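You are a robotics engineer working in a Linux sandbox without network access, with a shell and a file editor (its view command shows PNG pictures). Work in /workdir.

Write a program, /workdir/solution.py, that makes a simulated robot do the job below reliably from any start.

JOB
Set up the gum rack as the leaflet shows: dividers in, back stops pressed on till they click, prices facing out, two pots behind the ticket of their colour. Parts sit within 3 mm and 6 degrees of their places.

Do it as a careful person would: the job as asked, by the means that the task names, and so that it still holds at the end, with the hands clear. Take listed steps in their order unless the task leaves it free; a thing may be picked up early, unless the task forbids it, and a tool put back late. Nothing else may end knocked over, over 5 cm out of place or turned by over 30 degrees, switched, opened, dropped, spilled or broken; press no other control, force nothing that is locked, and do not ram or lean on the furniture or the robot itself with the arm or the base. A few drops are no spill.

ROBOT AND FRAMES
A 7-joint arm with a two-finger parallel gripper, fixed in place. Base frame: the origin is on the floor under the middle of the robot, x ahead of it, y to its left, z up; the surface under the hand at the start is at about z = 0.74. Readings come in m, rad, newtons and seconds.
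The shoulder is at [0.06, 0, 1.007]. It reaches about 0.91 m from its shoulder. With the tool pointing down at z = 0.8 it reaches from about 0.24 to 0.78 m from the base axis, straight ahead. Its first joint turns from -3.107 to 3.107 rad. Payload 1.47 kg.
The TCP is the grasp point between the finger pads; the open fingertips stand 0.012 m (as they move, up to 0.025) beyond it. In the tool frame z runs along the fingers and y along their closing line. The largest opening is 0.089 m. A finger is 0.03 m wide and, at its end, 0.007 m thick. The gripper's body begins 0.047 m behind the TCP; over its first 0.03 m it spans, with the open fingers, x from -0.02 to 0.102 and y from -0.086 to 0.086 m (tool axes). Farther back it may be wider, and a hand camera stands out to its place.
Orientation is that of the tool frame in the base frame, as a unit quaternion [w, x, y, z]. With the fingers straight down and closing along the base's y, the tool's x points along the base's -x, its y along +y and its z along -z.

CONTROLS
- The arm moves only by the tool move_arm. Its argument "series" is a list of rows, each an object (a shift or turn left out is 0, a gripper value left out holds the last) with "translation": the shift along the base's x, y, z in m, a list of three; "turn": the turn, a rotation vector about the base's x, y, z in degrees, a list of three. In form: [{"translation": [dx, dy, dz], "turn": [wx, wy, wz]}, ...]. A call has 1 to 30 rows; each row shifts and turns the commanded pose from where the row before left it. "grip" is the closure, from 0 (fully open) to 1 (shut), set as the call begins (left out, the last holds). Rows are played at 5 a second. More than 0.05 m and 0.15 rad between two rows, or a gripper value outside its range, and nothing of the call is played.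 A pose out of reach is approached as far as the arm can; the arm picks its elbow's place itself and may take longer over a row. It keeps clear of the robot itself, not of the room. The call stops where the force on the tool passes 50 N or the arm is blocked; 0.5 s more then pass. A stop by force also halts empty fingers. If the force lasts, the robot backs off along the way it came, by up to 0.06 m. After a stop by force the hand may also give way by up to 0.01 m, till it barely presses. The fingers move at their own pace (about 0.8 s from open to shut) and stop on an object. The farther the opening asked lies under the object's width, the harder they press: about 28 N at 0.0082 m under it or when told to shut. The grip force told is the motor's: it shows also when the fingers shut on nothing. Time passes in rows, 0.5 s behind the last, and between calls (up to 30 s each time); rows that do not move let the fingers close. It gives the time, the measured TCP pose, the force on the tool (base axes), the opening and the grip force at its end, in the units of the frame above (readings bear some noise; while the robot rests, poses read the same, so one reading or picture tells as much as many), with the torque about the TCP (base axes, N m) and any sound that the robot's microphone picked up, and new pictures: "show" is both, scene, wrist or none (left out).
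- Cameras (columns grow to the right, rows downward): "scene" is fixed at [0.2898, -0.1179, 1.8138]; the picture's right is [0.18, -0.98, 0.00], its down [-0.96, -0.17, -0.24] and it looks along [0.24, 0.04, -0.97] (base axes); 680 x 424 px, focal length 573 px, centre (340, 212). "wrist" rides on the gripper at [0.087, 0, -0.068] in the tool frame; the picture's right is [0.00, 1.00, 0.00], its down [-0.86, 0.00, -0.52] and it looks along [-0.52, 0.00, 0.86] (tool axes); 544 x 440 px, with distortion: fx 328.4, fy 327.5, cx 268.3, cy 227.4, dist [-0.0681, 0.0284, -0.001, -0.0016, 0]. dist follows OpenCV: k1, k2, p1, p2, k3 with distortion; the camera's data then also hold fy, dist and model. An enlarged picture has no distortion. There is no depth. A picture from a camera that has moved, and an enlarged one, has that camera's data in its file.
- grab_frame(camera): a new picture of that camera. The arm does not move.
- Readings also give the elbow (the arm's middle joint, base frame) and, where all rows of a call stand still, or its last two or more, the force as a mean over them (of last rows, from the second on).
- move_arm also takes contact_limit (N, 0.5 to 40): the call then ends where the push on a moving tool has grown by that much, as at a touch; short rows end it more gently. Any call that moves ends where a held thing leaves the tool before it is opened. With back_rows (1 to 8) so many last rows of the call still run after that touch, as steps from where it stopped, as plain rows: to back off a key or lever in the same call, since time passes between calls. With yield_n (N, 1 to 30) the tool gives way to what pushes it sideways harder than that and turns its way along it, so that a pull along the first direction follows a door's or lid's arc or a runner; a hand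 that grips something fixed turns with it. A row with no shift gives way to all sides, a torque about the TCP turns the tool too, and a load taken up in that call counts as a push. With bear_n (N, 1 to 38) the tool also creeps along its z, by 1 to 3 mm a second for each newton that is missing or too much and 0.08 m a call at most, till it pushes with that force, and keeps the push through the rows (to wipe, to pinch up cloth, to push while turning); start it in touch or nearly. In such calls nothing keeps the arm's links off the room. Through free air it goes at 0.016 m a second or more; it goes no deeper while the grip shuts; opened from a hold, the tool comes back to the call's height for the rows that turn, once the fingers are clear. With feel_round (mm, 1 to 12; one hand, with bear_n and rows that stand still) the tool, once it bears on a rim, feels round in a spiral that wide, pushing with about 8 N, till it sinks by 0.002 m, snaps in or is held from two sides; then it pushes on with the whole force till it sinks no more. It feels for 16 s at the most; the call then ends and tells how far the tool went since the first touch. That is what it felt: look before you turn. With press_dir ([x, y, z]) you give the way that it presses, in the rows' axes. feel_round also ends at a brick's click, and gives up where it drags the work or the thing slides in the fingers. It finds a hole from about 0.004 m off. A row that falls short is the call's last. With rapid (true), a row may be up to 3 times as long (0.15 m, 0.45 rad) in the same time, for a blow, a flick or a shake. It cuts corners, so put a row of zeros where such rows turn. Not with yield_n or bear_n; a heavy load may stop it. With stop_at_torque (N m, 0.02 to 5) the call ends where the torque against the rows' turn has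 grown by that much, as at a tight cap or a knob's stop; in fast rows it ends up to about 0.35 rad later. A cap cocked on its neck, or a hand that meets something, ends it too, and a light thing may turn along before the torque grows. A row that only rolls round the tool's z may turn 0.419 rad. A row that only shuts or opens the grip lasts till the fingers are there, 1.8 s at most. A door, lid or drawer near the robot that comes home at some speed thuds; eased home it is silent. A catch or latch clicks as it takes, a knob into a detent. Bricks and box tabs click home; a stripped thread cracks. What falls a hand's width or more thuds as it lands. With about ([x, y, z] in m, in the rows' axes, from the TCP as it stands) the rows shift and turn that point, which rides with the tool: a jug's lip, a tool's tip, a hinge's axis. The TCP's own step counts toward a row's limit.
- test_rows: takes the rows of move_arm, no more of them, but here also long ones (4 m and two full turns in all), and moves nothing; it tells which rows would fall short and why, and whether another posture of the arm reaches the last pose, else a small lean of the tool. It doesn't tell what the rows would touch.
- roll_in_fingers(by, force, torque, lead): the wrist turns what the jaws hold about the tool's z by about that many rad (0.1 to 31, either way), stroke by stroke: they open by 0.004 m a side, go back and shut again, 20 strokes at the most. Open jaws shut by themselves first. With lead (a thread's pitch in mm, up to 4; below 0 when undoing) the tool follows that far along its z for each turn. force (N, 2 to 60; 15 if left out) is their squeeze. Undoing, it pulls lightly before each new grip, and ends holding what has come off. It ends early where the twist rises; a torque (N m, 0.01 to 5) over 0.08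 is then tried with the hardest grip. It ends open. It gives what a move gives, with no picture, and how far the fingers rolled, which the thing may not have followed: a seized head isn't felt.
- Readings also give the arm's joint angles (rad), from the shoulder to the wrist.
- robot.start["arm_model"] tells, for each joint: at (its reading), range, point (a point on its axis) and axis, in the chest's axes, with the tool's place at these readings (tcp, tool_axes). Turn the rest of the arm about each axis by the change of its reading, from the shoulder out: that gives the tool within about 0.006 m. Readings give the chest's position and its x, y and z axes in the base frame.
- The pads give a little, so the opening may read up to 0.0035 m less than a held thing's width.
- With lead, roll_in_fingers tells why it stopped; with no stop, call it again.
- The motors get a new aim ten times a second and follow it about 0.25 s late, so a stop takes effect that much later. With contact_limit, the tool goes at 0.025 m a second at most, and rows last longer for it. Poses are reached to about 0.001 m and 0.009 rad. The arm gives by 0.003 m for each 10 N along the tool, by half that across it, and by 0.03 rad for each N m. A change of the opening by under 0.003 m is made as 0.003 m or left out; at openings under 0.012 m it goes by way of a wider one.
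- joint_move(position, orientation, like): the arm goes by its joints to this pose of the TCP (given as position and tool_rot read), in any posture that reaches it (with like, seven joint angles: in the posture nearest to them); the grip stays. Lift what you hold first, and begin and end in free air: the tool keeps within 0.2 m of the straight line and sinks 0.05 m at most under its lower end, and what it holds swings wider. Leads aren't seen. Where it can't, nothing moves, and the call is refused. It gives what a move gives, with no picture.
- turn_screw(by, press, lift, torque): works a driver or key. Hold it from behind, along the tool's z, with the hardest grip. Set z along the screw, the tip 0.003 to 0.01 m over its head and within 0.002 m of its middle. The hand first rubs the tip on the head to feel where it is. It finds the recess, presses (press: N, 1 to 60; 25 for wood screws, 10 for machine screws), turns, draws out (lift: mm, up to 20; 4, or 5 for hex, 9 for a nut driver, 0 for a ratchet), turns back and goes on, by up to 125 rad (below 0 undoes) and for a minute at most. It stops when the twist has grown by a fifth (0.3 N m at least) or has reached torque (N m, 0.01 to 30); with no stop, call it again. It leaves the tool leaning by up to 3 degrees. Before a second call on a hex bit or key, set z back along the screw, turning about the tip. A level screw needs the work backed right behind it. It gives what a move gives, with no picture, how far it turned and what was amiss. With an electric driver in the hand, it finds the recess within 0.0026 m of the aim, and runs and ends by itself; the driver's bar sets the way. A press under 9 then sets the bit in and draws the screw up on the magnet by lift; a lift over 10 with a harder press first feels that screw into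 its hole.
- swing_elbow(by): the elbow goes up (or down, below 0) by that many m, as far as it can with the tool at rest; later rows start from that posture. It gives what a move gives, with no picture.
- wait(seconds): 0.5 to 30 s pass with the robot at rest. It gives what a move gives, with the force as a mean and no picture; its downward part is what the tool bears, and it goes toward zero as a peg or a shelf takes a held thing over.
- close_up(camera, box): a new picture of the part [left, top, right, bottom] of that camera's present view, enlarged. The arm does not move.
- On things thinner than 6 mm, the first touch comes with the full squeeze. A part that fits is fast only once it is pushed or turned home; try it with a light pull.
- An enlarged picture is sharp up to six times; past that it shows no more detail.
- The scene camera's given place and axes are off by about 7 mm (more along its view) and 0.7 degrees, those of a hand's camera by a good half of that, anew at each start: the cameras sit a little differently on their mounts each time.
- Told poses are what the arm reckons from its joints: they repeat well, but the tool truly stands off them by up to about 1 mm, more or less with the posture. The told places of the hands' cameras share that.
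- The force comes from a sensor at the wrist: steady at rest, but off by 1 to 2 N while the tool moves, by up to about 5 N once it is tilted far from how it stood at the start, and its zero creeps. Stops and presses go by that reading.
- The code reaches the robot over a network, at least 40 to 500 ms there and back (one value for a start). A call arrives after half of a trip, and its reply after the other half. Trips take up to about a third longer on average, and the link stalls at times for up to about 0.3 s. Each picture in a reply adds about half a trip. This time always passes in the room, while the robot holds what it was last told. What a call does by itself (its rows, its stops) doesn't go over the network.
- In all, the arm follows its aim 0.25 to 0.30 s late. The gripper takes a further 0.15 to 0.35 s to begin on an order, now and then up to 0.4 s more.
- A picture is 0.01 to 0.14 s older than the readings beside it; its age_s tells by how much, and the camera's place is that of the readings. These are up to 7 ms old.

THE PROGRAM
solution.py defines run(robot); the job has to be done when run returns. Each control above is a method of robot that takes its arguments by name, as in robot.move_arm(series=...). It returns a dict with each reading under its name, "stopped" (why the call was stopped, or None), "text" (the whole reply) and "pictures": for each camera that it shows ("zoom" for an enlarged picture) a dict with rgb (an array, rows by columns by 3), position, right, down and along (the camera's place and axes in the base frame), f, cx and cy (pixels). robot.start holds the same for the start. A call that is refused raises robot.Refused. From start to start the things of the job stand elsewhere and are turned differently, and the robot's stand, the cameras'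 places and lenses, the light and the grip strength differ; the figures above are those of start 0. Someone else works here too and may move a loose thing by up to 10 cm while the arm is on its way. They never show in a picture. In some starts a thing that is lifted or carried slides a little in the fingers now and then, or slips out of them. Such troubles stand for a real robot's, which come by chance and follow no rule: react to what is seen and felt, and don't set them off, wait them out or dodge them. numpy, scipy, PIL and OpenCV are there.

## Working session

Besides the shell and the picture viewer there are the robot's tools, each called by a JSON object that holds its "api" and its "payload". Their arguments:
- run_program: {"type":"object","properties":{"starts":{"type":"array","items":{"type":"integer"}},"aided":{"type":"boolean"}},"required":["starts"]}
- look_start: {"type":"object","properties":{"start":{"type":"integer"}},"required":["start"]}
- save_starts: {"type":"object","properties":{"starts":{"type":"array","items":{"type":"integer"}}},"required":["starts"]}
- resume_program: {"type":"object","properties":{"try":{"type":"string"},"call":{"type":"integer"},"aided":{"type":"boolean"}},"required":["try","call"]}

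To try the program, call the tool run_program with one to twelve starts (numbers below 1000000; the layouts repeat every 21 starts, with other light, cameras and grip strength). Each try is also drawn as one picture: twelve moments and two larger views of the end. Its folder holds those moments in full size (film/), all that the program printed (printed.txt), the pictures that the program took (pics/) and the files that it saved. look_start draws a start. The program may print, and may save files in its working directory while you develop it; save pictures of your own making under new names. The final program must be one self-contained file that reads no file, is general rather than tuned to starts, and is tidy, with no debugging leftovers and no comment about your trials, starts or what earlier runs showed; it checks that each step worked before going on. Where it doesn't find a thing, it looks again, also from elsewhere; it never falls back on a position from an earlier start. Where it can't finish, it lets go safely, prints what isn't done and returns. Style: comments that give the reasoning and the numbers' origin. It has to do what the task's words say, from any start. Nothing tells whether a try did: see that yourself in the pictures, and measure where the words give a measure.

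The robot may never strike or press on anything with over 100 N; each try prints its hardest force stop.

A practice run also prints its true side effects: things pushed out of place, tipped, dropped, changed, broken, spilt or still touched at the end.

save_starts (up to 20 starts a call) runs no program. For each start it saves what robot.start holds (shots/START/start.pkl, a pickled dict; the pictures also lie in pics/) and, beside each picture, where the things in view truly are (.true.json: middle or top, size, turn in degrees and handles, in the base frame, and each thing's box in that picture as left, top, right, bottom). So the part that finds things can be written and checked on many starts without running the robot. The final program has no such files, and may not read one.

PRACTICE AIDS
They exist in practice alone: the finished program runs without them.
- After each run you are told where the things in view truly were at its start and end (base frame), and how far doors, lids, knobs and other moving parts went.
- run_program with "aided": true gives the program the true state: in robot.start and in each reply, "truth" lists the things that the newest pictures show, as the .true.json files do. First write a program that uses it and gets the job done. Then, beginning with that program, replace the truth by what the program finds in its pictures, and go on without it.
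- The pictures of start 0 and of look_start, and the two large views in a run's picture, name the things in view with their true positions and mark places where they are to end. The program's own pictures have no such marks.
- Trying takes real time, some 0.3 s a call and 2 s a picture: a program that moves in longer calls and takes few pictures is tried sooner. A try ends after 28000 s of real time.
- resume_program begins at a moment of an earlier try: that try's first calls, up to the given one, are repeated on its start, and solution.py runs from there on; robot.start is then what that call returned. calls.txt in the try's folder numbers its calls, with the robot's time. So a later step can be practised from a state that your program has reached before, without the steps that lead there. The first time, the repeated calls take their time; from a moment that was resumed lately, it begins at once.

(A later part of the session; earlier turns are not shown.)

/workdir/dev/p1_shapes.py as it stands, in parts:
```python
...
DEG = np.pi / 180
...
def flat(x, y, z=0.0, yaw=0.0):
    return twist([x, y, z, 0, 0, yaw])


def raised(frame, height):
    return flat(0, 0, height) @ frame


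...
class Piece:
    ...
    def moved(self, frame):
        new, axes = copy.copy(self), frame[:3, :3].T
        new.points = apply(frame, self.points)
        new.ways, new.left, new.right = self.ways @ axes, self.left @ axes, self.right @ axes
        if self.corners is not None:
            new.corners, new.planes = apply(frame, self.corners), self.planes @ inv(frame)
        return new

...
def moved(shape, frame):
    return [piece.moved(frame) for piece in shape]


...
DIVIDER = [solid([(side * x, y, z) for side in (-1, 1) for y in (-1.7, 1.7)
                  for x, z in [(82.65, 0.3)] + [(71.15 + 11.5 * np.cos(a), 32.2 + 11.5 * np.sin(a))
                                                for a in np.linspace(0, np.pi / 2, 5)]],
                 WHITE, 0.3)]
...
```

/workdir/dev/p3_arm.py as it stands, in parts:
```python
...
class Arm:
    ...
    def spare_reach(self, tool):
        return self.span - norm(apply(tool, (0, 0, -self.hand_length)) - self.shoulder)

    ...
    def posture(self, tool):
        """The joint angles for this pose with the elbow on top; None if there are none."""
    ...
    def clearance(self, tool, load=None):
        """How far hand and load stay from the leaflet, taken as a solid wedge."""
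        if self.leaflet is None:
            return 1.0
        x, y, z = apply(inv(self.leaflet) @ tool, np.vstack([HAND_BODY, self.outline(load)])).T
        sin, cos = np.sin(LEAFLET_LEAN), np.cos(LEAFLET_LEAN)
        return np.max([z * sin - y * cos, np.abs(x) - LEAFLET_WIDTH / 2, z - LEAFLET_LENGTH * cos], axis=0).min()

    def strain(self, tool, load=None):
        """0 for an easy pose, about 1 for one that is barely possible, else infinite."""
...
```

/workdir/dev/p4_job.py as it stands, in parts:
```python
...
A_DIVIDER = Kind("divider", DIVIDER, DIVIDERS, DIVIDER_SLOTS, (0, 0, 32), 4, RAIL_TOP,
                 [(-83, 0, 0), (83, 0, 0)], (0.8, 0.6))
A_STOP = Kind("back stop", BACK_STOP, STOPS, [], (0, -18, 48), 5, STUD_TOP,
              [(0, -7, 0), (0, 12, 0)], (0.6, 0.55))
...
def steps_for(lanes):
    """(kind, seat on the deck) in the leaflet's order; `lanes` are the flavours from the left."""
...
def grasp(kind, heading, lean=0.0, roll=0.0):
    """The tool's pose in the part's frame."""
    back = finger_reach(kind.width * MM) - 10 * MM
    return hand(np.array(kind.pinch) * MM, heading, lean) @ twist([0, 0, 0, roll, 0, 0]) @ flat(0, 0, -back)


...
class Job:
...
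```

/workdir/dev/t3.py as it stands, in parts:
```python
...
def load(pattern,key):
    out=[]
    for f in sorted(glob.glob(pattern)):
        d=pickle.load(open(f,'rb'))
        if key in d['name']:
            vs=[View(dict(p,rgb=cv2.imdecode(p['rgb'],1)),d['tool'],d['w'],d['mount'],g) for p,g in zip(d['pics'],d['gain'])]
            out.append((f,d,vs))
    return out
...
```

View /tmp/m.png

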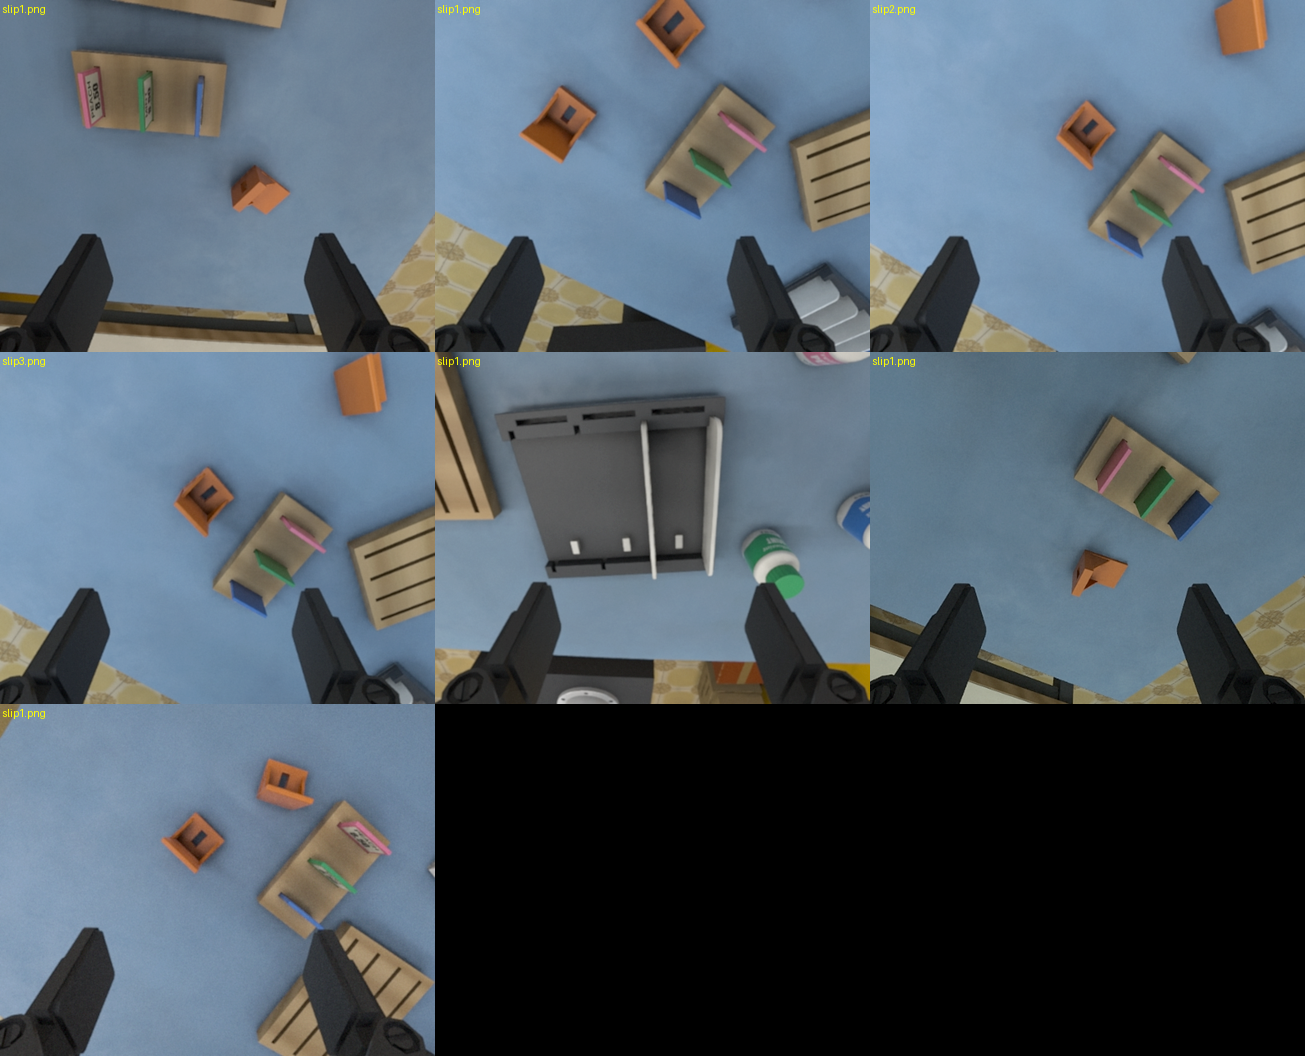

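```bash
cd /workdir; for s in 21 23 25 26 29; do echo "== $s"; grep -v "   fit\|cand\|truth-est" runs/011_start$s/log.txt | grep -B7 "TROUBLE SLIP" | sed 's/ j \[[^]]*\]//; s/; the commanded pose.*//' | cut -c1-170; done; grep -h "50 N\|passed" runs/011_start23/log.txt | cut -c1-300
```

```text
== 21
      t 342.70 [513.30 408.50 801.00] w 24.80 F [-0.20 0.40 0.30]  
  at grasp [0.46 0.62 -0.29 -0.45 -2.79 -1.86] [1.04 0.70 -0.39 1.59 0.32 0.91 2.43]
      t 344.30 [513.30 408.40 801.00] w 4.80 F [-0.20 0.10 0.30]  
  gripped 4.80 [-0.20 0.10 0.30]
      t 345.80 [513.80 409.10 821.30] w 4.80 F [-0.20 0.10 -0.10]  
  lifted 4.80 [-0.20 0.10 -0.10] None
      t 347.70 [519.80 356.40 907.70] w 0.00 F [-0.60 -0.10 0.50] stopped in row 6: the held thing left the tool
TROUBLE SLIP back stop <537.7 354.8 845.6|-0.1 0.0 -97.5> 
== 23
      t 233.60 [660.10 -4.60 801.00] w 24.90 F [0.00 -0.40 0.10]  
  at grasp [0.07 0.45 -0.32 1.80 0.86 2.23] [-0.13 0.63 0.14 1.66 -0.12 0.86 -0.82]
      t 235.10 [660.10 -4.50 801.10] w 4.70 F [0.10 -0.30 0.00]  
  gripped 4.70 [0.10 -0.30 0.00]
      t 236.60 [660.80 -4.00 821.20] w 4.70 F [0.20 -0.20 -0.30]  
  lifted 4.70 [0.20 -0.20 -0.30] None
      t 238.50 [613.00 -44.80 905.90] w 0.00 F [0.00 0.10 -0.10] stopped in row 6: the held thing left the tool
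TROUBLE SLIP back stop <627.1 -56.2 843.8|0.1 -0.1 -130.1> 
--
      t 303.60 [727.40 -73.80 800.80] w 4.70 F [0.20 -0.10 0.20]  
  gripped 4.70 [0.20 -0.10 0.20]
      t 305.10 [726.80 -73.70 820.80] w 4.70 F [0.10 -0.10 -0.20]  
  lifted 4.70 [0.10 -0.10 -0.20] None
      t 308.40 [556.50 -62.60 1039.80] w 4.70 F [0.20 0.00 -0.50]  
bring <677.1 -47.4 739.8|-0.0 -0.0 -144.0>
      t 311.80 [664.30 -35.30 829.50] w 0.00 F [0.30 -0.30 0.90] stopped in row 12: the force on the tool passed its limit at 50 N (the readings are from after the stop)
TROUBLE SLIP back stop <677.2 -48.0 768.3|-0.2 0.2 -144.3> 
--
      t 324.80 [682.30 -40.10 801.30] w 24.90 F [0.30 -0.20 0.10]  {'stops so far': '1, the hardest at 50 N'}
  at grasp [0.12 -0.13 -0.15 -1.16 -2.58 -1.13] [-0.26 0.72 0.26 1.52 -0.21 0.93 -0.67]
      t 326.30 [682.30 -40.10 801.20] w 4.70 F [0.30 -0.20 0.20]  {'stops so far': '1, the hardest at 50 N'}
  gripped 4.70 [0.30 -0.20 0.20]
      t 327.80 [681.80 -40.00 821.20] w 4.70 F [0.20 -0.20 -0.40]  {'stops so far': '1, the hardest at 50 N'}
  lifted 4.70 [0.20 -0.20 -0.40] None
      t 329.40 [675.90 -43.70 906.40] w 0.00 F [-0.10 -0.20 -0.20] stopped in row 5: the held thing left the tool
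TROUBLE SLIP back stop <687.7 -57.0 844.5|-0.1 0.2 -138.4> 
== 25
  gripped 4.00 [0.30 0.00 0.70]
      t 98.00 [587.20 134.20 815.30] w 4.00 F [0.00 0.20 0.30]  
  lifted 4.00 [0.00 0.20 0.30] None
      t 100.80 [528.40 -95.60 889.20] w 4.00 F [-0.10 0.20 0.10]  
  held [0.43 -0.08 0.14 2.85 -1.58 3.54] 1.00
  deck <527.7 -65.1 739.6|0.1 0.1 97.6> 0.90
      t 105.50 [529.20 -95.50 818.90] w 0.00 F [0.10 0.40 0.70] stopped in row 17: the force on the tool changed by as much as was asked
TROUBLE SLIP divider <529.6 -95.5 773.9|0.0 0.2 7.4> 
== 26
      t 260.20 [529.40 385.20 799.80] w 24.80 F [-0.10 -0.10 -0.20]  
  at grasp [-0.20 0.22 0.52 5.51 -3.11 2.59] [0.83 0.66 -0.18 1.61 0.14 0.89 2.28]
      t 261.30 [529.40 385.20 799.80] w 4.80 F [0.00 0.10 0.10]  
  gripped 4.80 [0.00 0.10 0.10]
      t 262.70 [529.50 385.20 820.70] w 4.80 F [0.20 0.10 -0.50]  
  lifted 4.80 [0.20 0.10 -0.50] None
      t 264.30 [529.10 334.20 904.70] w 0.00 F [0.20 0.30 -0.20] stopped in row 6: the held thing left the tool
TROUBLE SLIP back stop <547.1 336.2 843.5|0.1 0.0 -84.6> 
== 29
      t 287.80 [570.30 422.50 801.30] w 24.80 F [-0.10 -0.20 0.00]  
  at grasp [-0.00 0.08 0.09 2.65 1.93 -0.21] [0.45 0.77 0.28 1.49 -0.12 0.78 -0.67]
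      t 289.40 [570.70 422.00 801.40] w 4.90 F [0.30 0.00 -0.20]  
  gripped 4.90 [0.30 0.00 -0.20]
      t 291.00 [570.60 422.00 821.80] w 4.90 F [0.20 -0.40 -0.20]  
  lifted 4.90 [0.20 -0.40 -0.20] None
      t 292.90 [560.50 413.10 913.80] w 0.00 F [0.00 -0.40 0.40] stopped in row 5: the held thing left the tool
TROUBLE SLIP back stop <579.1 412.3 852.4|0.7 0.2 -103.3> 
      t 311.80 [664.30 -35.30 829.50] w 0.00 F [0.30 -0.30 0.90] j [-0.43 0.52 0.36 1.85 0.00 0.61 -0.75] stopped in row 12: the force on the tool passed its limit at 50 N (the readings are from after the stop); the commanded pose is now the measured one {'stops so far': '1, the hardest at 50 N', 's
      t 313.50 [663.80 -34.80 829.90] w 88.70 F [0.00 -0.20 0.00] j [-0.43 0.52 0.36 1.85 0.00 0.61 -0.75]  {'stops so far': '1, the hardest at 50 N'}
      t 316.20 [665.50 -39.60 945.30] w 88.70 F [0.20 0.10 0.00] j [-0.23 0.35 0.19 1.71 -0.09 0.92 0.07]  {'stops so far': '1, the hardest at 50 N'}
      t 317.60 [663.90 -39.10 975.00] w 88.70 F [0.00 -0.10 0.00] j [-0.23 0.32 0.19 1.66 -0.08 0.99 0.06]  {'stops so far': '1, the hardest at 50 N'}
      t 321.00 [683.90 -39.70 834.70] w 24.90 F [0.20 -0.30 0.10] j [-0.27 0.68 0.27 1.49 -0.20 1.00 -0.67]  {'stops so far': '1, the hardest at 50 N'}
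      t 322.40 [682.80 -40.70 835.00] w 24.90 F [0.20 -0.10 0.10] j [-0.27 0.68 0.27 1.50 -0.20 1.00 -0.68]  {'stops so far': '1, the hardest at 50 N'}
      t 324.80 [682.30 -40.10 801.30] w 24.90 F [0.30 -0.20 0.10] j [-0.26 0.72 0.26 1.52 -0.21 0.93 -0.67]  {'stops so far': '1, the hardest at 50 N'}
      t 326.30 [682.30 -40.10 801.20] w 4.70 F [0.30 -0.20 0.20] j [-0.26 0.72 0.26 1.52 -0.21 0.93 -0.67]  {'stops so far': '1, the hardest at 50 N'}
      t 327.80 [681.80 -40.00 821.20] w 4.70 F [0.20 -0.20 -0.40] j [-0.27 0.69 0.26 1.51 -0.20 0.97 -0.67]  {'stops so far': '1, the hardest at 50 N'}
      t 329.40 [675.90 -43.70 906.40] w 0.00 F [-0.10 -0.20 -0.20] j [-0.28 0.57 0.28 1.45 -0.16 1.15 -0.70] stopped in row 5: the held thing left the tool; the commanded pose is now the measured one {'stops so far': '1, the hardest at 50 N', 'stopped in row 5': 'the held thing left the tool; the co
      t 331.30 [675.90 -43.80 906.60] w 88.70 F [0.10 -0.30 0.10] j [-0.28 0.57 0.28 1.45 -0.16 1.14 -0.70]  {'stops so far': '1, the hardest at 50 N'}
      t 333.80 [675.50 -49.00 945.20] w 88.70 F [0.20 -0.40 0.00] j [-0.20 0.39 0.15 1.65 -0.07 0.94 0.06]  {'stops so far': '1, the hardest at 50 N'}
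      t 335.20 [676.30 -48.40 974.80] w 88.70 F [0.10 -0.40 0.20] j [-0.20 0.37 0.15 1.59 -0.07 1.01 0.06]  {'stops so far': '1, the hardest at 50 N'}
      t 338.80 [679.60 -33.90 833.90] w 25.30 F [0.20 -0.10 0.10] j [-0.23 0.66 0.23 1.52 -0.17 0.99 -0.58]  {'stops so far': '1, the hardest at 50 N'}
      t 340.20 [680.10 -34.90 834.30] w 25.30 F [0.10 -0.20 0.00] j [-0.24 0.66 0.23 1.52 -0.17 0.99 -0.59]  {'stops so far': '1, the hardest at 50 N'}
      t 342.50 [679.20 -35.40 801.40] w 25.30 F [0.20 -0.40 0.20] j [-0.24 0.70 0.23 1.55 -0.18 0.90 -0.58]  {'stops so far': '1, the hardest at 50 N'}
      t 343.60 [679.30 -35.00 800.40] w 25.30 F [0.20 -0.30 0.10] j [-0.23 0.71 0.22 1.54 -0.18 0.92 -0.57]  {'stops so far': '1, the hardest at 50 N'}
      t 345.10 [679.40 -35.00 800.50] w 4.70 F [0.30 -0.40 0.20] j [-0.23 0.71 0.22 1.54 -0.18 0.92 -0.57]  {'stops so far': '1, the hardest at 50 N'}
      t 346.60 [679.30 -35.10 820.70] w 4.70 F [0.30 -0.20 -0.10] j [-0.23 0.68 0.23 1.53 -0.18 0.96 -0.58]  {'stops so far': '1, the hardest at 50 N'}
      t 351.00 [284.30 -336.60 905.60] w 4.70 F [0.20 -0.30 -0.20] j [-0.79 -0.14 -0.18 2.37 -0.04 0.91 -1.70]  {'stops so far': '1, the hardest at 50 N'}
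      t 356.00 [282.70 -336.30 824.50] w 4.70 F [0.30 -0.10 -0.10] j [-0.78 0.02 -0.20 2.48 -0.01 0.64 -1.73]  {'stops so far': '1, the hardest at 50 N'}
      t 357.90 [283.40 -337.50 824.30] w 4.70 F [0.30 -0.10 -0.30] j [-0.78 0.03 -0.20 2.47 -0.00 0.64 -1.71]  {'stops so far': '1, the hardest at 50 N'}
      t 359.00 [282.00 -337.60 824.40] w 4.70 F [0.50 -0.20 -0.20] j [-0.78 0.03 -0.20 2.47 -0.01 0.64 -1.72]  {'stops so far': '1, the hardest at 50 N'}
      t 360.10 [282.30 -337.50 824.30] w 4.70 F [0.20 -0.20 -0.30] j [-0.78 0.03 -0.20 2.47 -0.02 0.64 -1.72]  {'stops so far': '1, the hardest at 50 N'}
      t 361.20 [282.40 -337.50 824.20] w 4.70 F [0.20 -0.10 -0.20] j [-0.78 0.03 -0.20 2.47 -0.00 0.64 -1.73]  {'stops so far': '1, the hardest at 50 N'}
      t 363.30 [282.70 -337.30 816.20] w 4.70 F [0.80 -0.80 -0.40] j [-0.78 0.05 -0.20 2.48 0.00 0.61 -1.74]  {'stops so far': '1, the hardest at 50 N'}
      t 364.50 [282.70 -337.20 816.20] w 4.70 F [0.90 -0.90 -0.30] j [-0.78 0.05 -0.20 2.48 0.00 0.61 -1.74]  {'stops so far': '1, the hardest at 50 N'}
      t 366.20 [282.90 -337.70 812.90] w 4.70 F [0.20 -0.30 0.70] j [-0.78 0.06 -0.20 2.48 0.01 0.60 -1.74] stopped in row 5: the force on the tool changed by as much as was asked; the commanded pose now lies on the row's line, as far along as the tool got {'stops so far': '1, the hardest at 50 N', 
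      t 367.90 [283.20 -338.00 812.70] w 4.70 F [-2.40 2.20 11.10] j [-0.78 0.06 -0.20 2.48 0.01 0.60 -1.74]  {'stops so far': '1, the hardest at 50 N'}
      t 369.60 [283.20 -338.00 812.60] w 4.70 F [-4.90 5.80 19.90] j [-0.78 0.06 -0.20 2.48 0.01 0.60 -1.74]  {'stops so far': '1, the hardest at 50 N'}
      t 371.40 [283.20 -338.00 812.50] w 4.70 F [-7.40 9.60 29.10] j [-0.78 0.06 -0.20 2.48 0.01 0.60 -1.74]  {'stops so far': '1, the hardest at 50 N'}
      t 373.10 [283.50 -338.30 811.40] w 4.70 F [-7.60 13.30 37.90] j [-0.78 0.07 -0.20 2.48 0.01 0.60 -1.74]  {'heard': 'snap', 'stops so far': '1, the hardest at 50 N'}
      t 375.20 [283.40 -338.20 811.40] w 16.70 F [0.10 -0.10 0.10] j [-0.78 0.07 -0.20 2.48 0.01 0.60 -1.74]  {'stops so far': '1, the hardest at 50 N'}
      t 376.70 [282.10 -337.60 829.70] w 16.70 F [0.20 -0.20 0.00] j [-0.78 0.01 -0.21 2.47 -0.01 0.66 -1.73]  {'stops so far': '1, the hardest at 50 N'}
      t 378.60 [282.10 -337.60 829.60] w 88.70 F [0.20 -0.30 0.00] j [-0.78 0.01 -0.21 2.47 -0.01 0.66 -1.73]  {'stops so far': '1, the hardest at 50 N'}
      t 381.80 [305.10 -347.60 939.60] w 88.70 F [0.00 -0.20 -0.10] j [-0.80 -0.12 -0.15 2.25 -0.03 1.01 -0.47]  {'stops so far': '1, the hardest at 50 N'}
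      t 385.60 [711.50 -180.10 957.60] w 88.70 F [-0.10 -0.20 -0.20] j [-0.39 0.39 0.13 1.77 -0.12 0.46 0.09]  {'stops so far': '1, the hardest at 50 N'}
      t 388.50 [774.90 -196.70 840.50] w 24.30 F [-0.10 0.10 0.30] j [-0.65 0.87 0.45 1.39 -0.01 0.52 -0.70]  {'stops so far': '1, the hardest at 50 N'}
      t 389.90 [775.00 -196.70 840.90] w 24.30 F [-0.10 -0.10 0.30] j [-0.65 0.87 0.45 1.39 -0.01 0.52 -0.70]  {'stops so far': '1, the hardest at 50 N'}
      t 392.70 [775.10 -195.20 798.90] w 24.30 F [0.00 0.00 0.10] j [-0.63 0.94 0.43 1.40 -0.01 0.44 -0.71]  {'stops so far': '1, the hardest at 50 N'}
      t 393.80 [774.30 -195.90 799.90] w 24.30 F [-0.10 -0.20 0.00] j [-0.63 0.93 0.43 1.41 -0.02 0.43 -0.71]  {'stops so far': '1, the hardest at 50 N'}
      t 395.30 [774.30 -195.50 799.70] w 4.70 F [0.10 0.00 0.20] j [-0.63 0.93 0.43 1.41 -0.02 0.43 -0.71]  {'stops so far': '1, the hardest at 50 N'}
      t 396.80 [774.40 -195.60 820.00] w 4.70 F [-0.10 -0.20 -0.10] j [-0.63 0.90 0.43 1.41 -0.01 0.47 -0.70]  {'stops so far': '1, the hardest at 50 N'}
      t 400.00 [540.10 -140.10 1039.00] w 4.70 F [0.10 0.00 -0.30] j [-0.69 -0.25 0.38 2.23 0.15 0.71 -0.11]  {'stops so far': '1, the hardest at 50 N'}
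      t 403.30 [664.10 -31.10 807.50] w 4.70 F [0.00 -0.20 -0.10] j [-0.57 0.54 0.51 2.09 0.27 0.13 -0.85]  {'stops so far': '1, the hardest at 50 N'}
      t 405.70 [664.60 -31.40 799.70] w 4.70 F [-0.40 -0.20 0.90] j [-0.56 0.56 0.51 2.09 0.27 0.11 -0.85] stopped in row 9: the force on the tool changed by as much as was asked; the commanded pose now lies on the row's line, as far along as the tool got {'stops so far': '1, the hardest at 50 N', '
      t 407.00 [664.50 -31.40 799.60] w 16.70 F [0.00 -0.10 0.50] j [-0.56 0.56 0.51 2.09 0.27 0.11 -0.85]  {'stops so far': '1, the hardest at 50 N'}
      t 408.50 [664.00 -31.60 834.70] w 16.70 F [-0.20 -0.10 0.00] j [-0.58 0.47 0.52 2.09 0.28 0.19 -0.83]  {'stops so far': '1, the hardest at 50 N'}
      t 409.90 [664.40 -31.50 835.00] w 16.70 F [-0.10 0.00 0.20] j [-0.25 0.42 0.20 2.06 0.69 0.26 -1.14]  {'out of reach, approached as far as the arm can': 'row 1', 'stops so far': '1, the hardest at 50 N'}
      t 412.60 [665.70 -36.10 974.50] w 16.70 F [0.10 -0.20 0.20] j [0.09 0.33 -0.18 1.65 0.07 0.99 -0.03]  {'stops so far': '1, the hardest at 50 N'}
      t 415.40 [670.70 -28.90 834.70] w 24.90 F [-0.20 -0.20 -0.20] j [0.02 0.61 -0.08 1.57 0.06 0.96 -0.49]  {'stops so far': '1, the hardest at 50 N'}
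      t 416.80 [670.70 -27.70 834.30] w 24.90 F [0.00 -0.20 0.20] j [0.02 0.61 -0.08 1.58 0.06 0.95 -0.50]  {'stops so far': '1, the hardest at 50 N'}
      t 419.10 [669.40 -28.50 801.40] w 24.90 F [0.30 -0.40 0.20] j [0.01 0.66 -0.07 1.60 0.06 0.88 -0.50]  {'stops so far': '1, the hardest at 50 N'}
      t 420.20 [670.70 -29.10 800.50] w 24.90 F [0.10 -0.30 0.00] j [0.01 0.67 -0.07 1.59 0.06 0.88 -0.49]  {'stops so far': '1, the hardest at 50 N'}
      t 421.70 [670.70 -29.10 800.40] w 4.70 F [0.10 -0.30 0.00] j [0.01 0.67 -0.07 1.59 0.06 0.88 -0.49]  {'stops so far': '1, the hardest at 50 N'}
      t 423.20 [670.00 -28.80 820.20] w 4.70 F [0.00 -0.30 -0.30] j [0.04 0.63 -0.11 1.59 0.08 0.92 -0.51]  {'stops so far': '1, the hardest at 50 N'}
      t 427.90 [238.70 -379.30 906.30] w 4.70 F [0.10 -0.10 -0.20] j [-0.48 -0.11 -0.64 2.33 -0.09 0.91 -1.81]  {'stops so far': '1, the hardest at 50 N'}
      t 432.90 [239.20 -378.90 823.10] w 4.70 F [0.20 -0.20 -0.20] j [-0.48 0.09 -0.64 2.42 0.08 0.64 -1.94]  {'stops so far': '1, the hardest at 50 N'}
      t 434.90 [239.50 -380.10 823.10] w 4.70 F [0.10 -0.30 -0.20] j [-0.47 0.10 -0.64 2.40 0.07 0.67 -1.91]  {'stops so far': '1, the hardest at 50 N'}
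      t 436.00 [238.10 -380.30 822.90] w 4.70 F [0.10 -0.30 -0.20] j [-0.48 0.10 -0.64 2.41 0.09 0.65 -1.95]  {'stops so far': '1, the hardest at 50 N'}
      t 437.10 [237.80 -379.30 823.00] w 4.70 F [0.10 -0.30 -0.20] j [-0.49 0.09 -0.64 2.42 0.09 0.64 -1.95]  {'stops so far': '1, the hardest at 50 N'}
      t 438.20 [238.80 -378.80 822.90] w 4.70 F [0.10 -0.20 -0.20] j [-0.48 0.09 -0.64 2.42 0.06 0.64 -1.92]  {'stops so far': '1, the hardest at 50 N'}
      t 439.30 [239.20 -380.00 822.70] w 4.70 F [0.10 0.00 -0.30] j [-0.48 0.10 -0.64 2.41 0.07 0.66 -1.93]  {'stops so far': '1, the hardest at 50 N'}
      t 440.40 [239.10 -379.90 822.70] w 4.70 F [0.30 -0.20 -0.30] j [-0.49 0.11 -0.64 2.40 0.09 0.67 -1.94]  {'stops so far': '1, the hardest at 50 N'}
      t 441.60 [239.50 -379.40 823.30] w 4.70 F [0.30 -0.20 -0.40] j [-0.48 0.10 -0.64 2.41 0.07 0.67 -1.93]  {'stops so far': '1, the hardest at 50 N'}
      t 442.70 [238.30 -379.90 823.20] w 4.70 F [0.20 -0.20 -0.30] j [-0.48 0.09 -0.64 2.42 0.06 0.65 -1.92]  {'stops so far': '1, the hardest at 50 N'}
      t 444.60 [238.80 -379.70 815.90] w 4.70 F [0.50 0.10 -0.40] j [-0.48 0.12 -0.64 2.42 0.09 0.63 -1.94]  {'stops so far': '1, the hardest at 50 N'}
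      t 445.70 [238.80 -379.70 816.00] w 4.70 F [0.80 0.20 -0.60] j [-0.48 0.12 -0.64 2.42 0.09 0.63 -1.94]  {'stops so far': '1, the hardest at 50 N'}
      t 447.30 [238.70 -379.90 813.30] w 4.70 F [0.60 0.40 0.40] j [-0.48 0.12 -0.63 2.42 0.10 0.62 -1.95] stopped in row 5: the force on the tool changed by as much as was asked; the commanded pose now lies on the row's line, as far along as the tool got {'stops so far': '1, the hardest at 50 N', '
< truncated lines 133-222 >
...}
      t 646.60 [262.90 -315.60 901.00] w 33.60 F [0.00 -0.40 -0.80] j [-2.79 0.78 1.92 2.43 -0.79 1.17 0.45]  {'stops so far': '1, the hardest at 50 N'}
      t 650.30 [262.80 -316.00 846.50] w 33.60 F [0.20 -0.20 -0.90] j [-2.71 0.73 1.74 2.49 -0.89 1.01 0.48]  {'stops so far': '1, the hardest at 50 N'}
      t 652.10 [263.30 -315.50 843.20] w 33.60 F [0.00 -0.40 -0.40] j [-2.69 0.73 1.72 2.49 -0.89 1.00 0.49] stopped in row 6: the force on the tool changed by as much as was asked; the commanded pose now lies on the row's line, as far along as the tool got {'stops so far': '1, the hardest at 50 N',
      t 653.40 [263.30 -315.50 843.20] w 45.60 F [0.10 -0.30 -0.10] j [-2.70 0.73 1.72 2.49 -0.89 1.00 0.49]  {'stops so far': '1, the hardest at 50 N'}
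      t 654.90 [262.80 -314.80 878.00] w 45.60 F [0.10 -0.30 -0.10] j [-2.77 0.76 1.85 2.46 -0.83 1.10 0.46]  {'stops so far': '1, the hardest at 50 N'}
      t 656.40 [262.80 -314.90 878.00] w 88.70 F [0.00 -0.20 -0.10] j [-2.77 0.76 1.85 2.46 -0.83 1.10 0.46]  {'stops so far': '1, the hardest at 50 N'}
      t 658.20 [272.40 -321.60 938.10] w 88.70 F [0.20 -0.20 -0.10] j [-2.83 0.69 2.01 2.35 -0.66 1.20 0.81]  {'stops so far': '1, the hardest at 50 N'}
      t 660.00 [272.60 -321.90 938.20] w 88.70 F [0.10 -0.40 -0.10] j [-3.00 0.51 2.12 2.37 -0.48 1.10 0.67]  {'out of reach, approached as far as the arm can': 'row 1', 'stops so far': '1, the hardest at 50 N'}
      t 662.30 [146.70 -500.20 1004.10] w 88.70 F [0.20 -0.20 0.00] j [-2.62 0.49 1.48 1.78 -0.51 1.35 0.88]  {'stops so far': '1, the hardest at 50 N'}
      t 665.00 [146.00 -475.40 854.40] w 54.70 F [0.00 -0.30 -0.10] j [-2.61 0.69 1.36 2.09 -0.80 1.05 0.48]  {'stops so far': '1, the hardest at 50 N'}
      t 666.50 [145.50 -473.50 854.80] w 54.70 F [0.10 -0.30 -0.20] j [-2.62 0.68 1.37 2.10 -0.80 1.04 0.47]  {'stops so far': '1, the hardest at 50 N'}
      t 668.60 [145.10 -474.40 828.00] w 54.70 F [0.10 -0.20 0.20] j [-2.57 0.72 1.30 2.11 -0.86 1.00 0.51]  {'stops so far': '1, the hardest at 50 N'}
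      t 669.90 [145.00 -474.50 827.30] w 33.60 F [0.00 -0.20 0.10] j [-2.57 0.72 1.29 2.11 -0.86 1.00 0.51]  {'stops so far': '1, the hardest at 50 N'}
      t 671.50 [144.90 -474.30 848.10] w 33.60 F [0.10 -0.20 -0.70] j [-2.61 0.69 1.35 2.10 -0.81 1.03 0.48]  {'stops so far': '1, the hardest at 50 N'}
      t 674.00 [218.30 -358.00 932.50] w 33.60 F [0.30 -0.30 -0.80] j [-2.92 0.73 1.95 2.33 -0.72 1.23 0.25]  {'stops so far': '1, the hardest at 50 N'}
      t 677.10 [219.60 -359.00 903.70] w 33.60 F [0.20 -0.20 -0.60] j [-2.88 0.71 1.87 2.37 -0.75 1.15 0.27]  {'stops so far': '1, the hardest at 50 N'}
      t 679.70 [218.40 -358.10 903.70] w 33.60 F [0.10 -0.20 -0.60] j [-2.89 0.71 1.87 2.37 -0.76 1.15 0.27]  {'stops so far': '1, the hardest at 50 N'}
      t 680.80 [218.60 -359.30 903.30] w 33.60 F [0.20 -0.40 -0.70] j [-2.88 0.71 1.87 2.37 -0.76 1.15 0.26]  {'stops so far': '1, the hardest at 50 N'}
      t 682.70 [217.80 -359.60 897.30] w 33.60 F [0.20 -0.50 -0.50] j [-2.88 0.71 1.85 2.38 -0.77 1.13 0.27]  {'stops so far': '1, the hardest at 50 N'}
      t 686.40 [218.20 -359.50 842.80] w 33.60 F [0.20 -0.40 -0.70] j [-2.77 0.67 1.66 2.44 -0.85 0.98 0.30]  {'stops so far': '1, the hardest at 50 N'}
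      t 688.40 [218.70 -359.80 838.40] w 33.60 F [0.10 -0.30 0.20] j [-2.76 0.67 1.64 2.44 -0.86 0.96 0.30] stopped in row 6: the force on the tool changed by as much as was asked; the commanded pose now lies on the row's line, as far along as the tool got {'stops so far': '1, the hardest at 50 N', 
      t 689.90 [218.70 -359.80 838.40] w 45.60 F [0.20 -0.20 0.20] j [-2.76 0.67 1.64 2.44 -0.86 0.96 0.30]  {'stops so far': '1, the hardest at 50 N'}
      t 691.40 [218.20 -359.40 873.20] w 45.60 F [0.20 -0.30 -0.10] j [-2.84 0.69 1.77 2.40 -0.79 1.06 0.27]  {'stops so far': '1, the hardest at 50 N'}
      t 693.40 [218.20 -359.40 873.10] w 88.70 F [0.00 -0.30 0.00] j [-2.83 0.69 1.77 2.40 -0.79 1.06 0.27]  {'stops so far': '1, the hardest at 50 N'}
      t 695.40 [227.10 -365.60 938.90] w 88.70 F [0.00 -0.30 -0.10] j [-2.92 0.64 1.95 2.29 -0.64 1.19 0.79]  {'stops so far': '1, the hardest at 50 N'}
      t 697.30 [226.80 -365.40 938.40] w 88.70 F [0.00 -0.40 0.10] j [-3.03 0.50 2.01 2.31 -0.51 1.11 0.68]  {'out of reach, approached as far as the arm can': 'row 1', 'stops so far': '1, the hardest at 50 N'}
      t 700.00 [170.40 -686.90 988.40] w 88.70 F [0.30 -0.30 -0.30] j [-2.25 0.73 1.13 1.57 -0.95 0.81 0.55]  {'stops so far': '1, the hardest at 50 N'}
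      t 702.70 [172.30 -763.10 859.20] w 54.70 F [0.30 -0.60 -0.30] j [-2.05 1.09 0.93 1.32 -1.16 0.58 0.45]  {'stops so far': '1, the hardest at 50 N'}
      t 704.10 [171.40 -763.70 859.90] w 54.70 F [0.50 -0.10 -0.40] j [-2.04 1.08 0.92 1.32 -1.17 0.58 0.47]  {'stops so far': '1, the hardest at 50 N'}
      t 706.40 [170.90 -763.40 824.40] w 54.70 F [0.30 -0.20 -0.20] j [-2.02 1.13 0.87 1.31 -1.19 0.53 0.47]  {'stops so far': '1, the hardest at 50 N'}
      t 707.50 [171.00 -763.40 824.60] w 54.70 F [0.40 -0.30 0.00] j [-2.02 1.13 0.87 1.31 -1.19 0.53 0.47]  {'stops so far': '1, the hardest at 50 N'}
      t 709.10 [171.80 -764.30 828.10] w 33.60 F [0.50 -0.40 3.00] j [-2.02 1.13 0.87 1.31 -1.19 0.52 0.48]  {'stops so far': '1, the hardest at 50 N'}
      t 710.60 [171.50 -763.80 845.10] w 33.60 F [0.30 -0.20 -1.00] j [-2.03 1.10 0.89 1.32 -1.16 0.55 0.46]  {'stops so far': '1, the hardest at 50 N'}
      t 713.90 [133.40 -495.20 1040.30] w 33.60 F [0.50 -0.40 -0.80] j [-3.06 0.87 2.00 2.15 -1.05 1.15 0.71]  {'stops so far': '1, the hardest at 50 N'}
      t 717.10 [143.40 -608.40 836.90] w 33.60 F [0.30 -0.20 -1.00] j [-2.71 1.31 1.38 1.96 -1.44 0.68 0.07]  {'stops so far': '1, the hardest at 50 N'}
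      t 719.80 [143.00 -608.10 828.20] w 33.60 F [0.00 -0.10 0.30] j [-2.70 1.31 1.36 1.96 -1.45 0.66 0.07] stopped in row 9: the force on the tool changed by as much as was asked; the commanded pose now lies on the row's line, as far along as the tool got {'stops so far': '1, the hardest at 50 N', 
      t 721.10 [143.00 -608.10 828.20] w 45.60 F [0.20 -0.20 0.00] j [-2.70 1.31 1.36 1.96 -1.45 0.66 0.07]  {'stops so far': '1, the hardest at 50 N'}
      t 722.60 [142.70 -608.20 862.70] w 45.60 F [0.20 -0.20 -0.30] j [-2.72 1.27 1.42 1.97 -1.38 0.70 0.05]  {'stops so far': '1, the hardest at 50 N'}
      t 724.10 [142.70 -608.70 863.20] w 45.60 F [0.40 -0.60 0.30] j [-2.58 0.85 1.13 2.02 -0.84 0.34 -0.20]  {'stops so far': '1, the hardest at 50 N'}
      t 727.00 [153.40 -599.20 1004.70] w 45.60 F [0.10 -0.30 -0.10] j [-2.24 0.54 1.08 1.55 -0.54 1.18 0.34]  {'stops so far': '1, the hardest at 50 N'}
      t 729.50 [149.90 -616.50 854.70] w 54.70 F [0.10 -0.40 -0.10] j [-2.06 0.84 0.91 1.46 -0.70 1.18 0.26]  {'stops so far': '1, the hardest at 50 N'}
      t 730.90 [149.10 -614.50 855.10] w 54.70 F [0.20 -0.40 0.10] j [-2.06 0.84 0.91 1.47 -0.69 1.17 0.27]  {'stops so far': '1, the hardest at 50 N'}
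      t 733.10 [149.80 -615.30 827.80] w 54.70 F [0.10 -0.40 0.00] j [-2.05 0.87 0.88 1.49 -0.71 1.12 0.27]  {'stops so far': '1, the hardest at 50 N'}
      t 734.60 [149.90 -615.30 827.70] w 34.00 F [0.10 -0.30 0.20] j [-2.05 0.87 0.88 1.49 -0.71 1.12 0.27]  {'stops so far': '1, the hardest at 50 N'}
      t 736.30 [150.10 -615.20 847.30] w 34.00 F [0.00 -0.40 -0.90] j [-2.06 0.86 0.92 1.47 -0.70 1.17 0.27]  {'stops so far': '1, the hardest at 50 N'}
      t 740.00 [275.20 -235.90 933.50] w 33.60 F [0.10 -0.40 -0.70] j [-2.80 0.95 2.16 2.54 -0.77 1.35 0.67]  {'stops so far': '1, the hardest at 50 N'}
      t 743.30 [274.30 -235.70 904.60] w 33.60 F [-0.10 -0.20 -0.50] j [-2.79 0.95 2.09 2.59 -0.83 1.27 0.67]  {'stops so far': '1, the hardest at 50 N'}
      t 746.00 [274.80 -236.80 904.60] w 33.60 F [0.10 -0.30 -0.60] j [-2.79 0.94 2.09 2.59 -0.83 1.27 0.67]  {'stops so far': '1, the hardest at 50 N'}
      t 747.10 [273.80 -237.10 904.20] w 33.60 F [0.10 -0.40 -0.70] j [-2.80 0.95 2.09 2.59 -0.83 1.27 0.67]  {'stops so far': '1, the hardest at 50 N'}
      t 749.00 [273.70 -237.20 897.80] w 33.60 F [0.10 -0.40 -0.80] j [-2.79 0.94 2.07 2.60 -0.84 1.25 0.67]  {'stops so far': '1, the hardest at 50 N'}
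      t 752.80 [273.30 -237.30 842.80] w 33.60 F [0.10 -0.40 -0.70] j [-2.74 0.89 1.89 2.67 -0.97 1.09 0.71]  {'stops so far': '1, the hardest at 50 N'}
      t 754.60 [273.40 -237.00 838.60] w 33.60 F [-0.10 -0.30 0.30] j [-2.74 0.88 1.87 2.67 -0.98 1.08 0.72] stopped in row 6: the force on the tool changed by as much as was asked; the commanded pose now lies on the row's line, as far along as the tool got {'stops so far': '1, the hardest at 50 N',
      t 755.90 [273.40 -237.00 838.60] w 45.60 F [-0.10 -0.30 0.10] j [-2.74 0.88 1.87 2.67 -0.98 1.08 0.72]  {'stops so far': '1, the hardest at 50 N'}
      t 757.40 [273.10 -236.60 874.00] w 45.60 F [0.00 -0.20 0.10] j [-2.78 0.93 2.00 2.64 -0.90 1.19 0.69]  {'stops so far': '1, the hardest at 50 N'}
      t 759.10 [273.20 -236.60 874.20] w 88.70 F [0.20 -0.20 0.00] j [-2.78 0.93 2.00 2.63 -0.90 1.19 0.69]  {'stops so far': '1, the hardest at 50 N'}
      t 760.80 [283.20 -241.70 937.20] w 88.70 F [0.20 -0.30 -0.20] j [-2.82 0.86 2.17 2.51 -0.71 1.29 1.15]  {'stops so far': '1, the hardest at 50 N'}
      t 762.90 [282.90 -241.90 937.30] w 88.70 F [0.10 -0.20 0.00] j [-3.05 0.67 2.33 2.53 -0.52 1.16 0.97]  {'out of reach, approached as far as the arm can': 'row 1', 'stops so far': '1, the hardest at 50 N'}
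      t 765.70 [351.10 -568.30 999.00] w 88.70 F [0.40 -0.40 -0.20] j [-2.06 0.70 1.30 1.62 -0.86 1.05 0.51]  {'stops so far': '1, the hardest at 50 N'}
      t 768.20 [360.80 -611.80 858.10] w 54.70 F [0.30 -0.10 0.00] j [-1.84 0.98 1.07 1.46 -1.00 0.98 0.44]  {'stops so far': '1, the hardest at 50 N'}
      t 769.60 [359.60 -611.60 858.70] w 54.70 F [0.10 -0.40 -0.20] j [-1.84 0.98 1.06 1.46 -1.00 0.99 0.44]  {'stops so far': '1, the hardest at 50 N'}
      t 772.00 [360.80 -611.80 827.10] w 54.70 F [0.00 -0.30 0.00] j [-1.82 1.01 1.02 1.48 -1.03 0.93 0.46]  {'stops so far': '1, the hardest at 50 N'}
      t 773.10 [359.80 -612.10 828.30] w 54.70 F [0.20 -0.40 0.20] j [-1.83 1.01 1.02 1.48 -1.03 0.93 0.46]  {'stops so far': '1, the hardest at 50 N'}
      t 774.60 [359.80 -612.20 828.30] w 33.60 F [0.00 -0.30 0.20] j [-1.83 1.01 1.02 1.48 -1.03 0.93 0.46]  {'stops so far': '1, the hardest at 50 N'}
      t 776.10 [359.80 -611.50 848.10] w 33.60 F [0.20 -0.30 -0.90] j [-1.83 0.98 1.04 1.48 -1.00 0.95 0.45]  {'stops so far': '1, the hardest at 50 N'}
      t 779.90 [226.70 -276.80 933.30] w 33.60 F [0.20 -0.40 -0.60] j [-3.06 1.27 2.18 2.72 -1.04 1.30 0.58]  {'stops so far': '1, the hardest at 50 N'}
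      t 783.20 [226.40 -275.40 904.60] w 33.60 F [0.10 -0.30 -0.70] j [-2.97 1.45 2.07 2.76 -1.23 1.43 0.67]  {'stops so far': '1, the hardest at 50 N'}
      t 787.10 [226.60 -275.80 897.10] w 33.60 F [0.20 -0.10 -0.60] j [-2.97 1.45 2.04 2.77 -1.26 1.41 0.67]  {'stops so far': '1, the hardest at 50 N'}
      t 790.80 [226.40 -275.40 842.10] w 33.60 F [0.20 -0.10 -0.50] j [-3.00 1.44 1.83 2.83 -1.46 1.32 0.69]  {'stops so far': '1, the hardest at 50 N'}
      t 792.50 [226.50 -275.80 839.30] w 33.60 F [0.00 -0.10 0.10] j [-3.00 1.44 1.82 2.83 -1.47 1.31 0.69] stopped in row 5: the force on the tool changed by as much as was asked; the commanded pose now lies on the row's line, as far along as the tool got {'stops so far': '1, the hardest at 50 N', 
      t 793.80 [226.50 -275.80 839.30] w 45.60 F [0.10 -0.20 0.00] j [-3.00 1.44 1.82 2.83 -1.47 1.31 0.69]  {'stops so far': '1, the hardest at 50 N'}
      t 795.40 [226.40 -274.50 874.50] w 45.60 F [0.30 -0.30 -0.10] j [-3.00 1.44 1.96 2.81 -1.33 1.36 0.67]  {'stops so far': '1, the hardest at 50 N'}
      t 797.10 [226.40 -274.50 874.40] w 88.70 F [0.30 -0.20 0.00] j [-3.00 1.44 1.96 2.81 -1.33 1.36 0.67]  {'stops so far': '1, the hardest at 50 N'}
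      t 799.60 [235.60 -286.40 937.60] w 88.70 F [0.10 -0.40 0.00] j [-2.78 1.13 2.08 2.46 -0.91 1.51 1.33]  {'stops so far': '1, the hardest at 50 N'}
      t 801.90 [235.60 -286.70 937.50] w 88.70 F [-0.10 -0.40 -0.10] j [-3.04 0.80 2.18 2.50 -0.67 1.25 1.10]  {'stops so far': '1, the hardest at 50 N'}
      t 804.60 [221.90 -607.10 999.20] w 88.70 F [0.40 -0.20 -0.30] j [-2.35 0.83 1.47 1.65 -1.02 1.15 0.58]  {'stops so far': '1, the hardest at 50 N'}
      t 807.10 [223.10 -654.40 857.20] w 54.70 F [0.20 -0.10 -0.40] j [-2.06 1.09 1.20 1.38 -1.10 1.18 0.51]  {'stops so far': '1, the hardest at 50 N'}
      t 808.60 [222.80 -653.60 856.10] w 54.70 F [0.10 -0.50 -0.20] j [-2.05 1.09 1.20 1.38 -1.10 1.19 0.49]  {'stops so far': '1, the hardest at 50 N'}
      t 810.70 [221.80 -654.70 828.80] w 54.70 F [0.00 -0.40 -0.10] j [-2.05 1.12 1.16 1.40 -1.12 1.13 0.52]  {'stops so far': '1, the hardest at 50 N'}
      t 811.80 [222.80 -654.40 826.80] w 54.70 F [0.10 -0.30 -0.20] j [-2.05 1.12 1.16 1.39 -1.12 1.14 0.51]  {'stops so far': '1, the hardest at 50 N'}
      t 813.30 [222.90 -654.40 826.80] w 34.00 F [0.00 -0.30 0.00] j [-2.05 1.12 1.16 1.39 -1.12 1.14 0.51]  {'stops so far': '1, the hardest at 50 N'}
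      t 814.90 [222.20 -654.30 847.90] w 34.00 F [0.20 -0.30 -0.70] j [-2.05 1.10 1.20 1.38 -1.11 1.18 0.50]  {'stops so far': '1, the hardest at 50 N'}
      t 818.40 [182.10 -318.90 932.60] w 34.00 F [0.20 -0.40 -0.80] j [-3.06 1.26 2.10 2.58 -1.04 1.41 0.43]  {'stops so far': '1, the hardest at 50 N'}
      t 821.80 [182.70 -319.00 902.50] w 34.00 F [0.10 -0.30 -0.70] j [-3.03 1.33 2.00 2.62 -1.16 1.42 0.46]  {'stops so far': '1, the hardest at 50 N'}
      t 825.70 [182.60 -319.00 896.10] w 34.00 F [0.20 -0.40 -0.90] j [-3.03 1.33 1.99 2.63 -1.18 1.41 0.47]  {'stops so far': '1, the hardest at 50 N'}
      t 829.40 [182.50 -319.00 841.80] w 34.00 F [-0.10 -0.30 -0.80] j [-3.04 1.33 1.81 2.69 -1.34 1.31 0.49]  {'stops so far': '1, the hardest at 50 N'}
      t 831.30 [182.50 -319.60 837.90] w 34.00 F [0.10 0.00 0.10] j [-3.04 1.33 1.79 2.69 -1.35 1.30 0.49] stopped in row 6: the force on the tool changed by as much as was asked; the commanded pose now lies on the row's line, as far along as the tool got {'stops so far': '1, the hardest at 50 N', '
      t 832.60 [182.50 -319.60 837.90] w 45.60 F [0.10 -0.30 -0.10] j [-3.04 1.33 1.79 2.69 -1.35 1.30 0.49]  {'stops so far': '1, the hardest at 50 N'}
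      t 834.10 [182.40 -318.30 872.90] w 45.60 F [0.30 -0.30 -0.20] j [-3.04 1.32 1.92 2.66 -1.24 1.36 0.47]  {'stops so far': '1, the hardest at 50 N'}
      t 835.80 [182.40 -318.40 872.80] w 88.70 F [0.30 -0.30 -0.10] j [-3.04 1.32 1.92 2.66 -1.24 1.36 0.47]  {'stops so far': '1, the hardest at 50 N'}
      t 837.90 [192.10 -328.30 938.00] w 88.70 F [0.10 -0.30 0.00] j [-2.91 1.07 2.04 2.40 -0.90 1.48 1.05]  {'stops so far': '1, the hardest at 50 N'}
```

```bash
cd /workdir; grep -h "slot blue\|plain" runs/011_start27/log.txt | tail -4 | cut -c1-130; grep -h "slot blue\|plain" runs/011_start22/log.txt | tail -4| cut -c1-130; echo; grep -h "^take\|gripped\|at grasp\|hover" runs/011_start29/log.txt | tail -4 | cut -c1-150; echo; grep -h "cand back" runs/011_start24/log.txt | tail -3; grep -h "^leaflet" runs/011_start24/log.txt runs/011_start30/log.txt | cut -c1-80; grep -A1 "^calibrated" runs/011_start31/log.txt | grep fit | cut -c1-20;  grep -B1 "slot blue" runs/011_start27/log.txt | tail -6 | cut -c1-12
```

```text
  slot blueberry ticket <632.6 303.9 749.1|-1.6 -1.8 96.4> 0.55 0.00
  slot blueberry ticket <537.0 292.7 749.1|-0.9 -1.0 96.8> 0.96 1.00
  slot blueberry ticket <585.1 298.5 749.1|0.8 0.9 96.4> 0.18 0.00
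  slot blueberry ticket <632.2 304.1 749.0|-1.6 -1.7 96.5> 0.57 0.00
  slot blueberry ticket <616.5 300.1 749.5|-2.0 -2.1 94.2> 0.57 0.00
  slot blueberry ticket <521.4 292.4 749.5|-1.3 -1.4 94.6> 0.97 1.00
  slot blueberry ticket <569.4 296.3 749.5|-0.1 -0.1 94.3> 0.18 0.00
  slot blueberry ticket <617.0 300.1 749.5|-2.2 -2.4 94.3> 0.57 0.00

take mint ticket <635.4 302.7 749.7|0.6 -0.6 -89.1> grip <2.4 -0.0 49.5|-0.0 -170.0 -0.0> joints [0.44 0.73 0.00 1.51 0.21 0.83 -1.28]
  hover <635.8 302.7 749.7|0.6 -0.6 -89.4> 0.96
  at grasp [31.92 6.86 -75.31 -137.12 28.05 268.17] [-2.56 -1.32 1.90 0.48 -1.69 -1.52 1.95]
  gripped 0.00 [0.30 -0.30 0.60]

  cand back stop <703.9 494.6 740.2|0.0 0.0 -21.8> 0.75 0.45
  cand back stop <701.1 495.0 739.8|-0.0 0.0 67.7> 0.71 0.40
  cand back stop <702.8 489.8 740.1|-0.0 0.0 176.3> 0.67 0.38
leaflet <807.1 -101.0 740.0|0.0 0.0 -72.3> 0.42 [None, [6, 7, 8], None]
leaflet <790.8 135.3 740.0|-0.0 -0.0 -97.6> 0.42 [None, [6, 7, 8], None]
   fit 110 [0.38 0.6
   fit 119 [-0.34 0.
   fit 129 [0.37 0.7
   fit 537 [
  slot blueb
   fit 538 [
  slot blueb
   fit 539 [
  slot blueb
```

```bash
cd /workdir/dev; export OMP_NUM_THREADS=1 OPENBLAS_NUM_THREADS=1; ls ../shots | tr '\n' ' '; cat > tk.py <<'E'
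import pickle,types,time,glob
exec(''.join(open(f'/workdir/dev/{n}.py').read() for n in ('p1_shapes','p2_vision','p3_arm','p4_job','dbg')))
np.set_printoptions(precision=2,suppress=True,linewidth=150)
rb=types.SimpleNamespace(start=pickle.load(open('/workdir/shots/3/start.pkl','rb')))
job=Job(rb); arm=job.arm
E
cat > t5.py <<'E'
exec(open('tk.py').read())
print(arm.span,arm.hand_length,arm.shoulder,np.array(arm.model['range']).T)
arm.leaflet=flat(.8071,-.101,.74,-72.3*DEG)
part=flat(.705,.492,.74,-103*DEG)
for h in (0,90,180,270):
  for lean in (20,30,40,50,60):
    t=part@grasp(A_STOP,h*DEG,lean*DEG)
    if arm.spare_reach(t)>-0.01: print(h,lean,round(arm.spare_reach(t),3),arm.posture(t),arm.strain(t))
arm.leaflet=flat(.7908,.1353,.74,-97.6*DEG); deck=flat(.636,.057,.74,4.5*DEG)
seat=steps_for([6,7,8])[3][1]
for h in (0,180):
  for lean in (-10,0,10):
    g=grasp(A_DIVIDER,h*DEG,lean*DEG); t=raised(deck@seat@g,.04); print(h,lean,arm.spare_reach(t),arm.clearance(t,moved(DIVIDER,inv(g))),arm.posture(t))
E
python3 t5.py; grep -v "   fit\|cand" ../runs/011_start30/log.txt | tail -7 | cut -c1-150
```

```text
0 1 10 2 3 4 5 6 7 8 9 0.6488113079527155 0.2582129741124562 [0.06 0.   1.01] [[-3.05 -2.02 -3.05 -0.05 -3.05 -1.66 -3.05]
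 [ 3.05  2.06  3.05  3.16  3.05  3.11  3.05]]
180 50 -0.003 None inf
180 60 0.01 [ 0.54  1.08  0.    1.17  1.55  0.67 -2.02] 0.24723972518377912
0 -10 -0.030993802569041606 0.04348285961737747 None
0 0 -0.028900887273852205 0.039343254034199894 None
0 10 -0.029042900115805237 0.03444710037837838 None
180 -10 -0.029042900115805348 0.014527013014836263 None
180 0 -0.028900887273852205 0.02572812899073771 None
180 10 -0.030993802569041717 0.03658638557885511 None
TROUBLE no pose of the hand is within reach
      t 162.80 [479.20 289.20 971.50] w 88.90 F [0.00 0.50 0.10] j [0.21 0.15 0.41 1.86 -0.07 1.16 0.04]  
  slot divider <465.4 221.4 749.0|1.4 0.1 11.1> 0.62 0.00
  slot divider <459.1 255.1 749.0|0.3 -0.0 11.0> 0.08 0.00
  slot divider <452.8 288.3 749.0|-4.3 -0.5 11.0> 0.75 0.00
  slot divider <445.0 321.9 749.0|0.3 -0.0 11.1> 1.00 1.00
TROUBLE no pose of the hand is within reach
```

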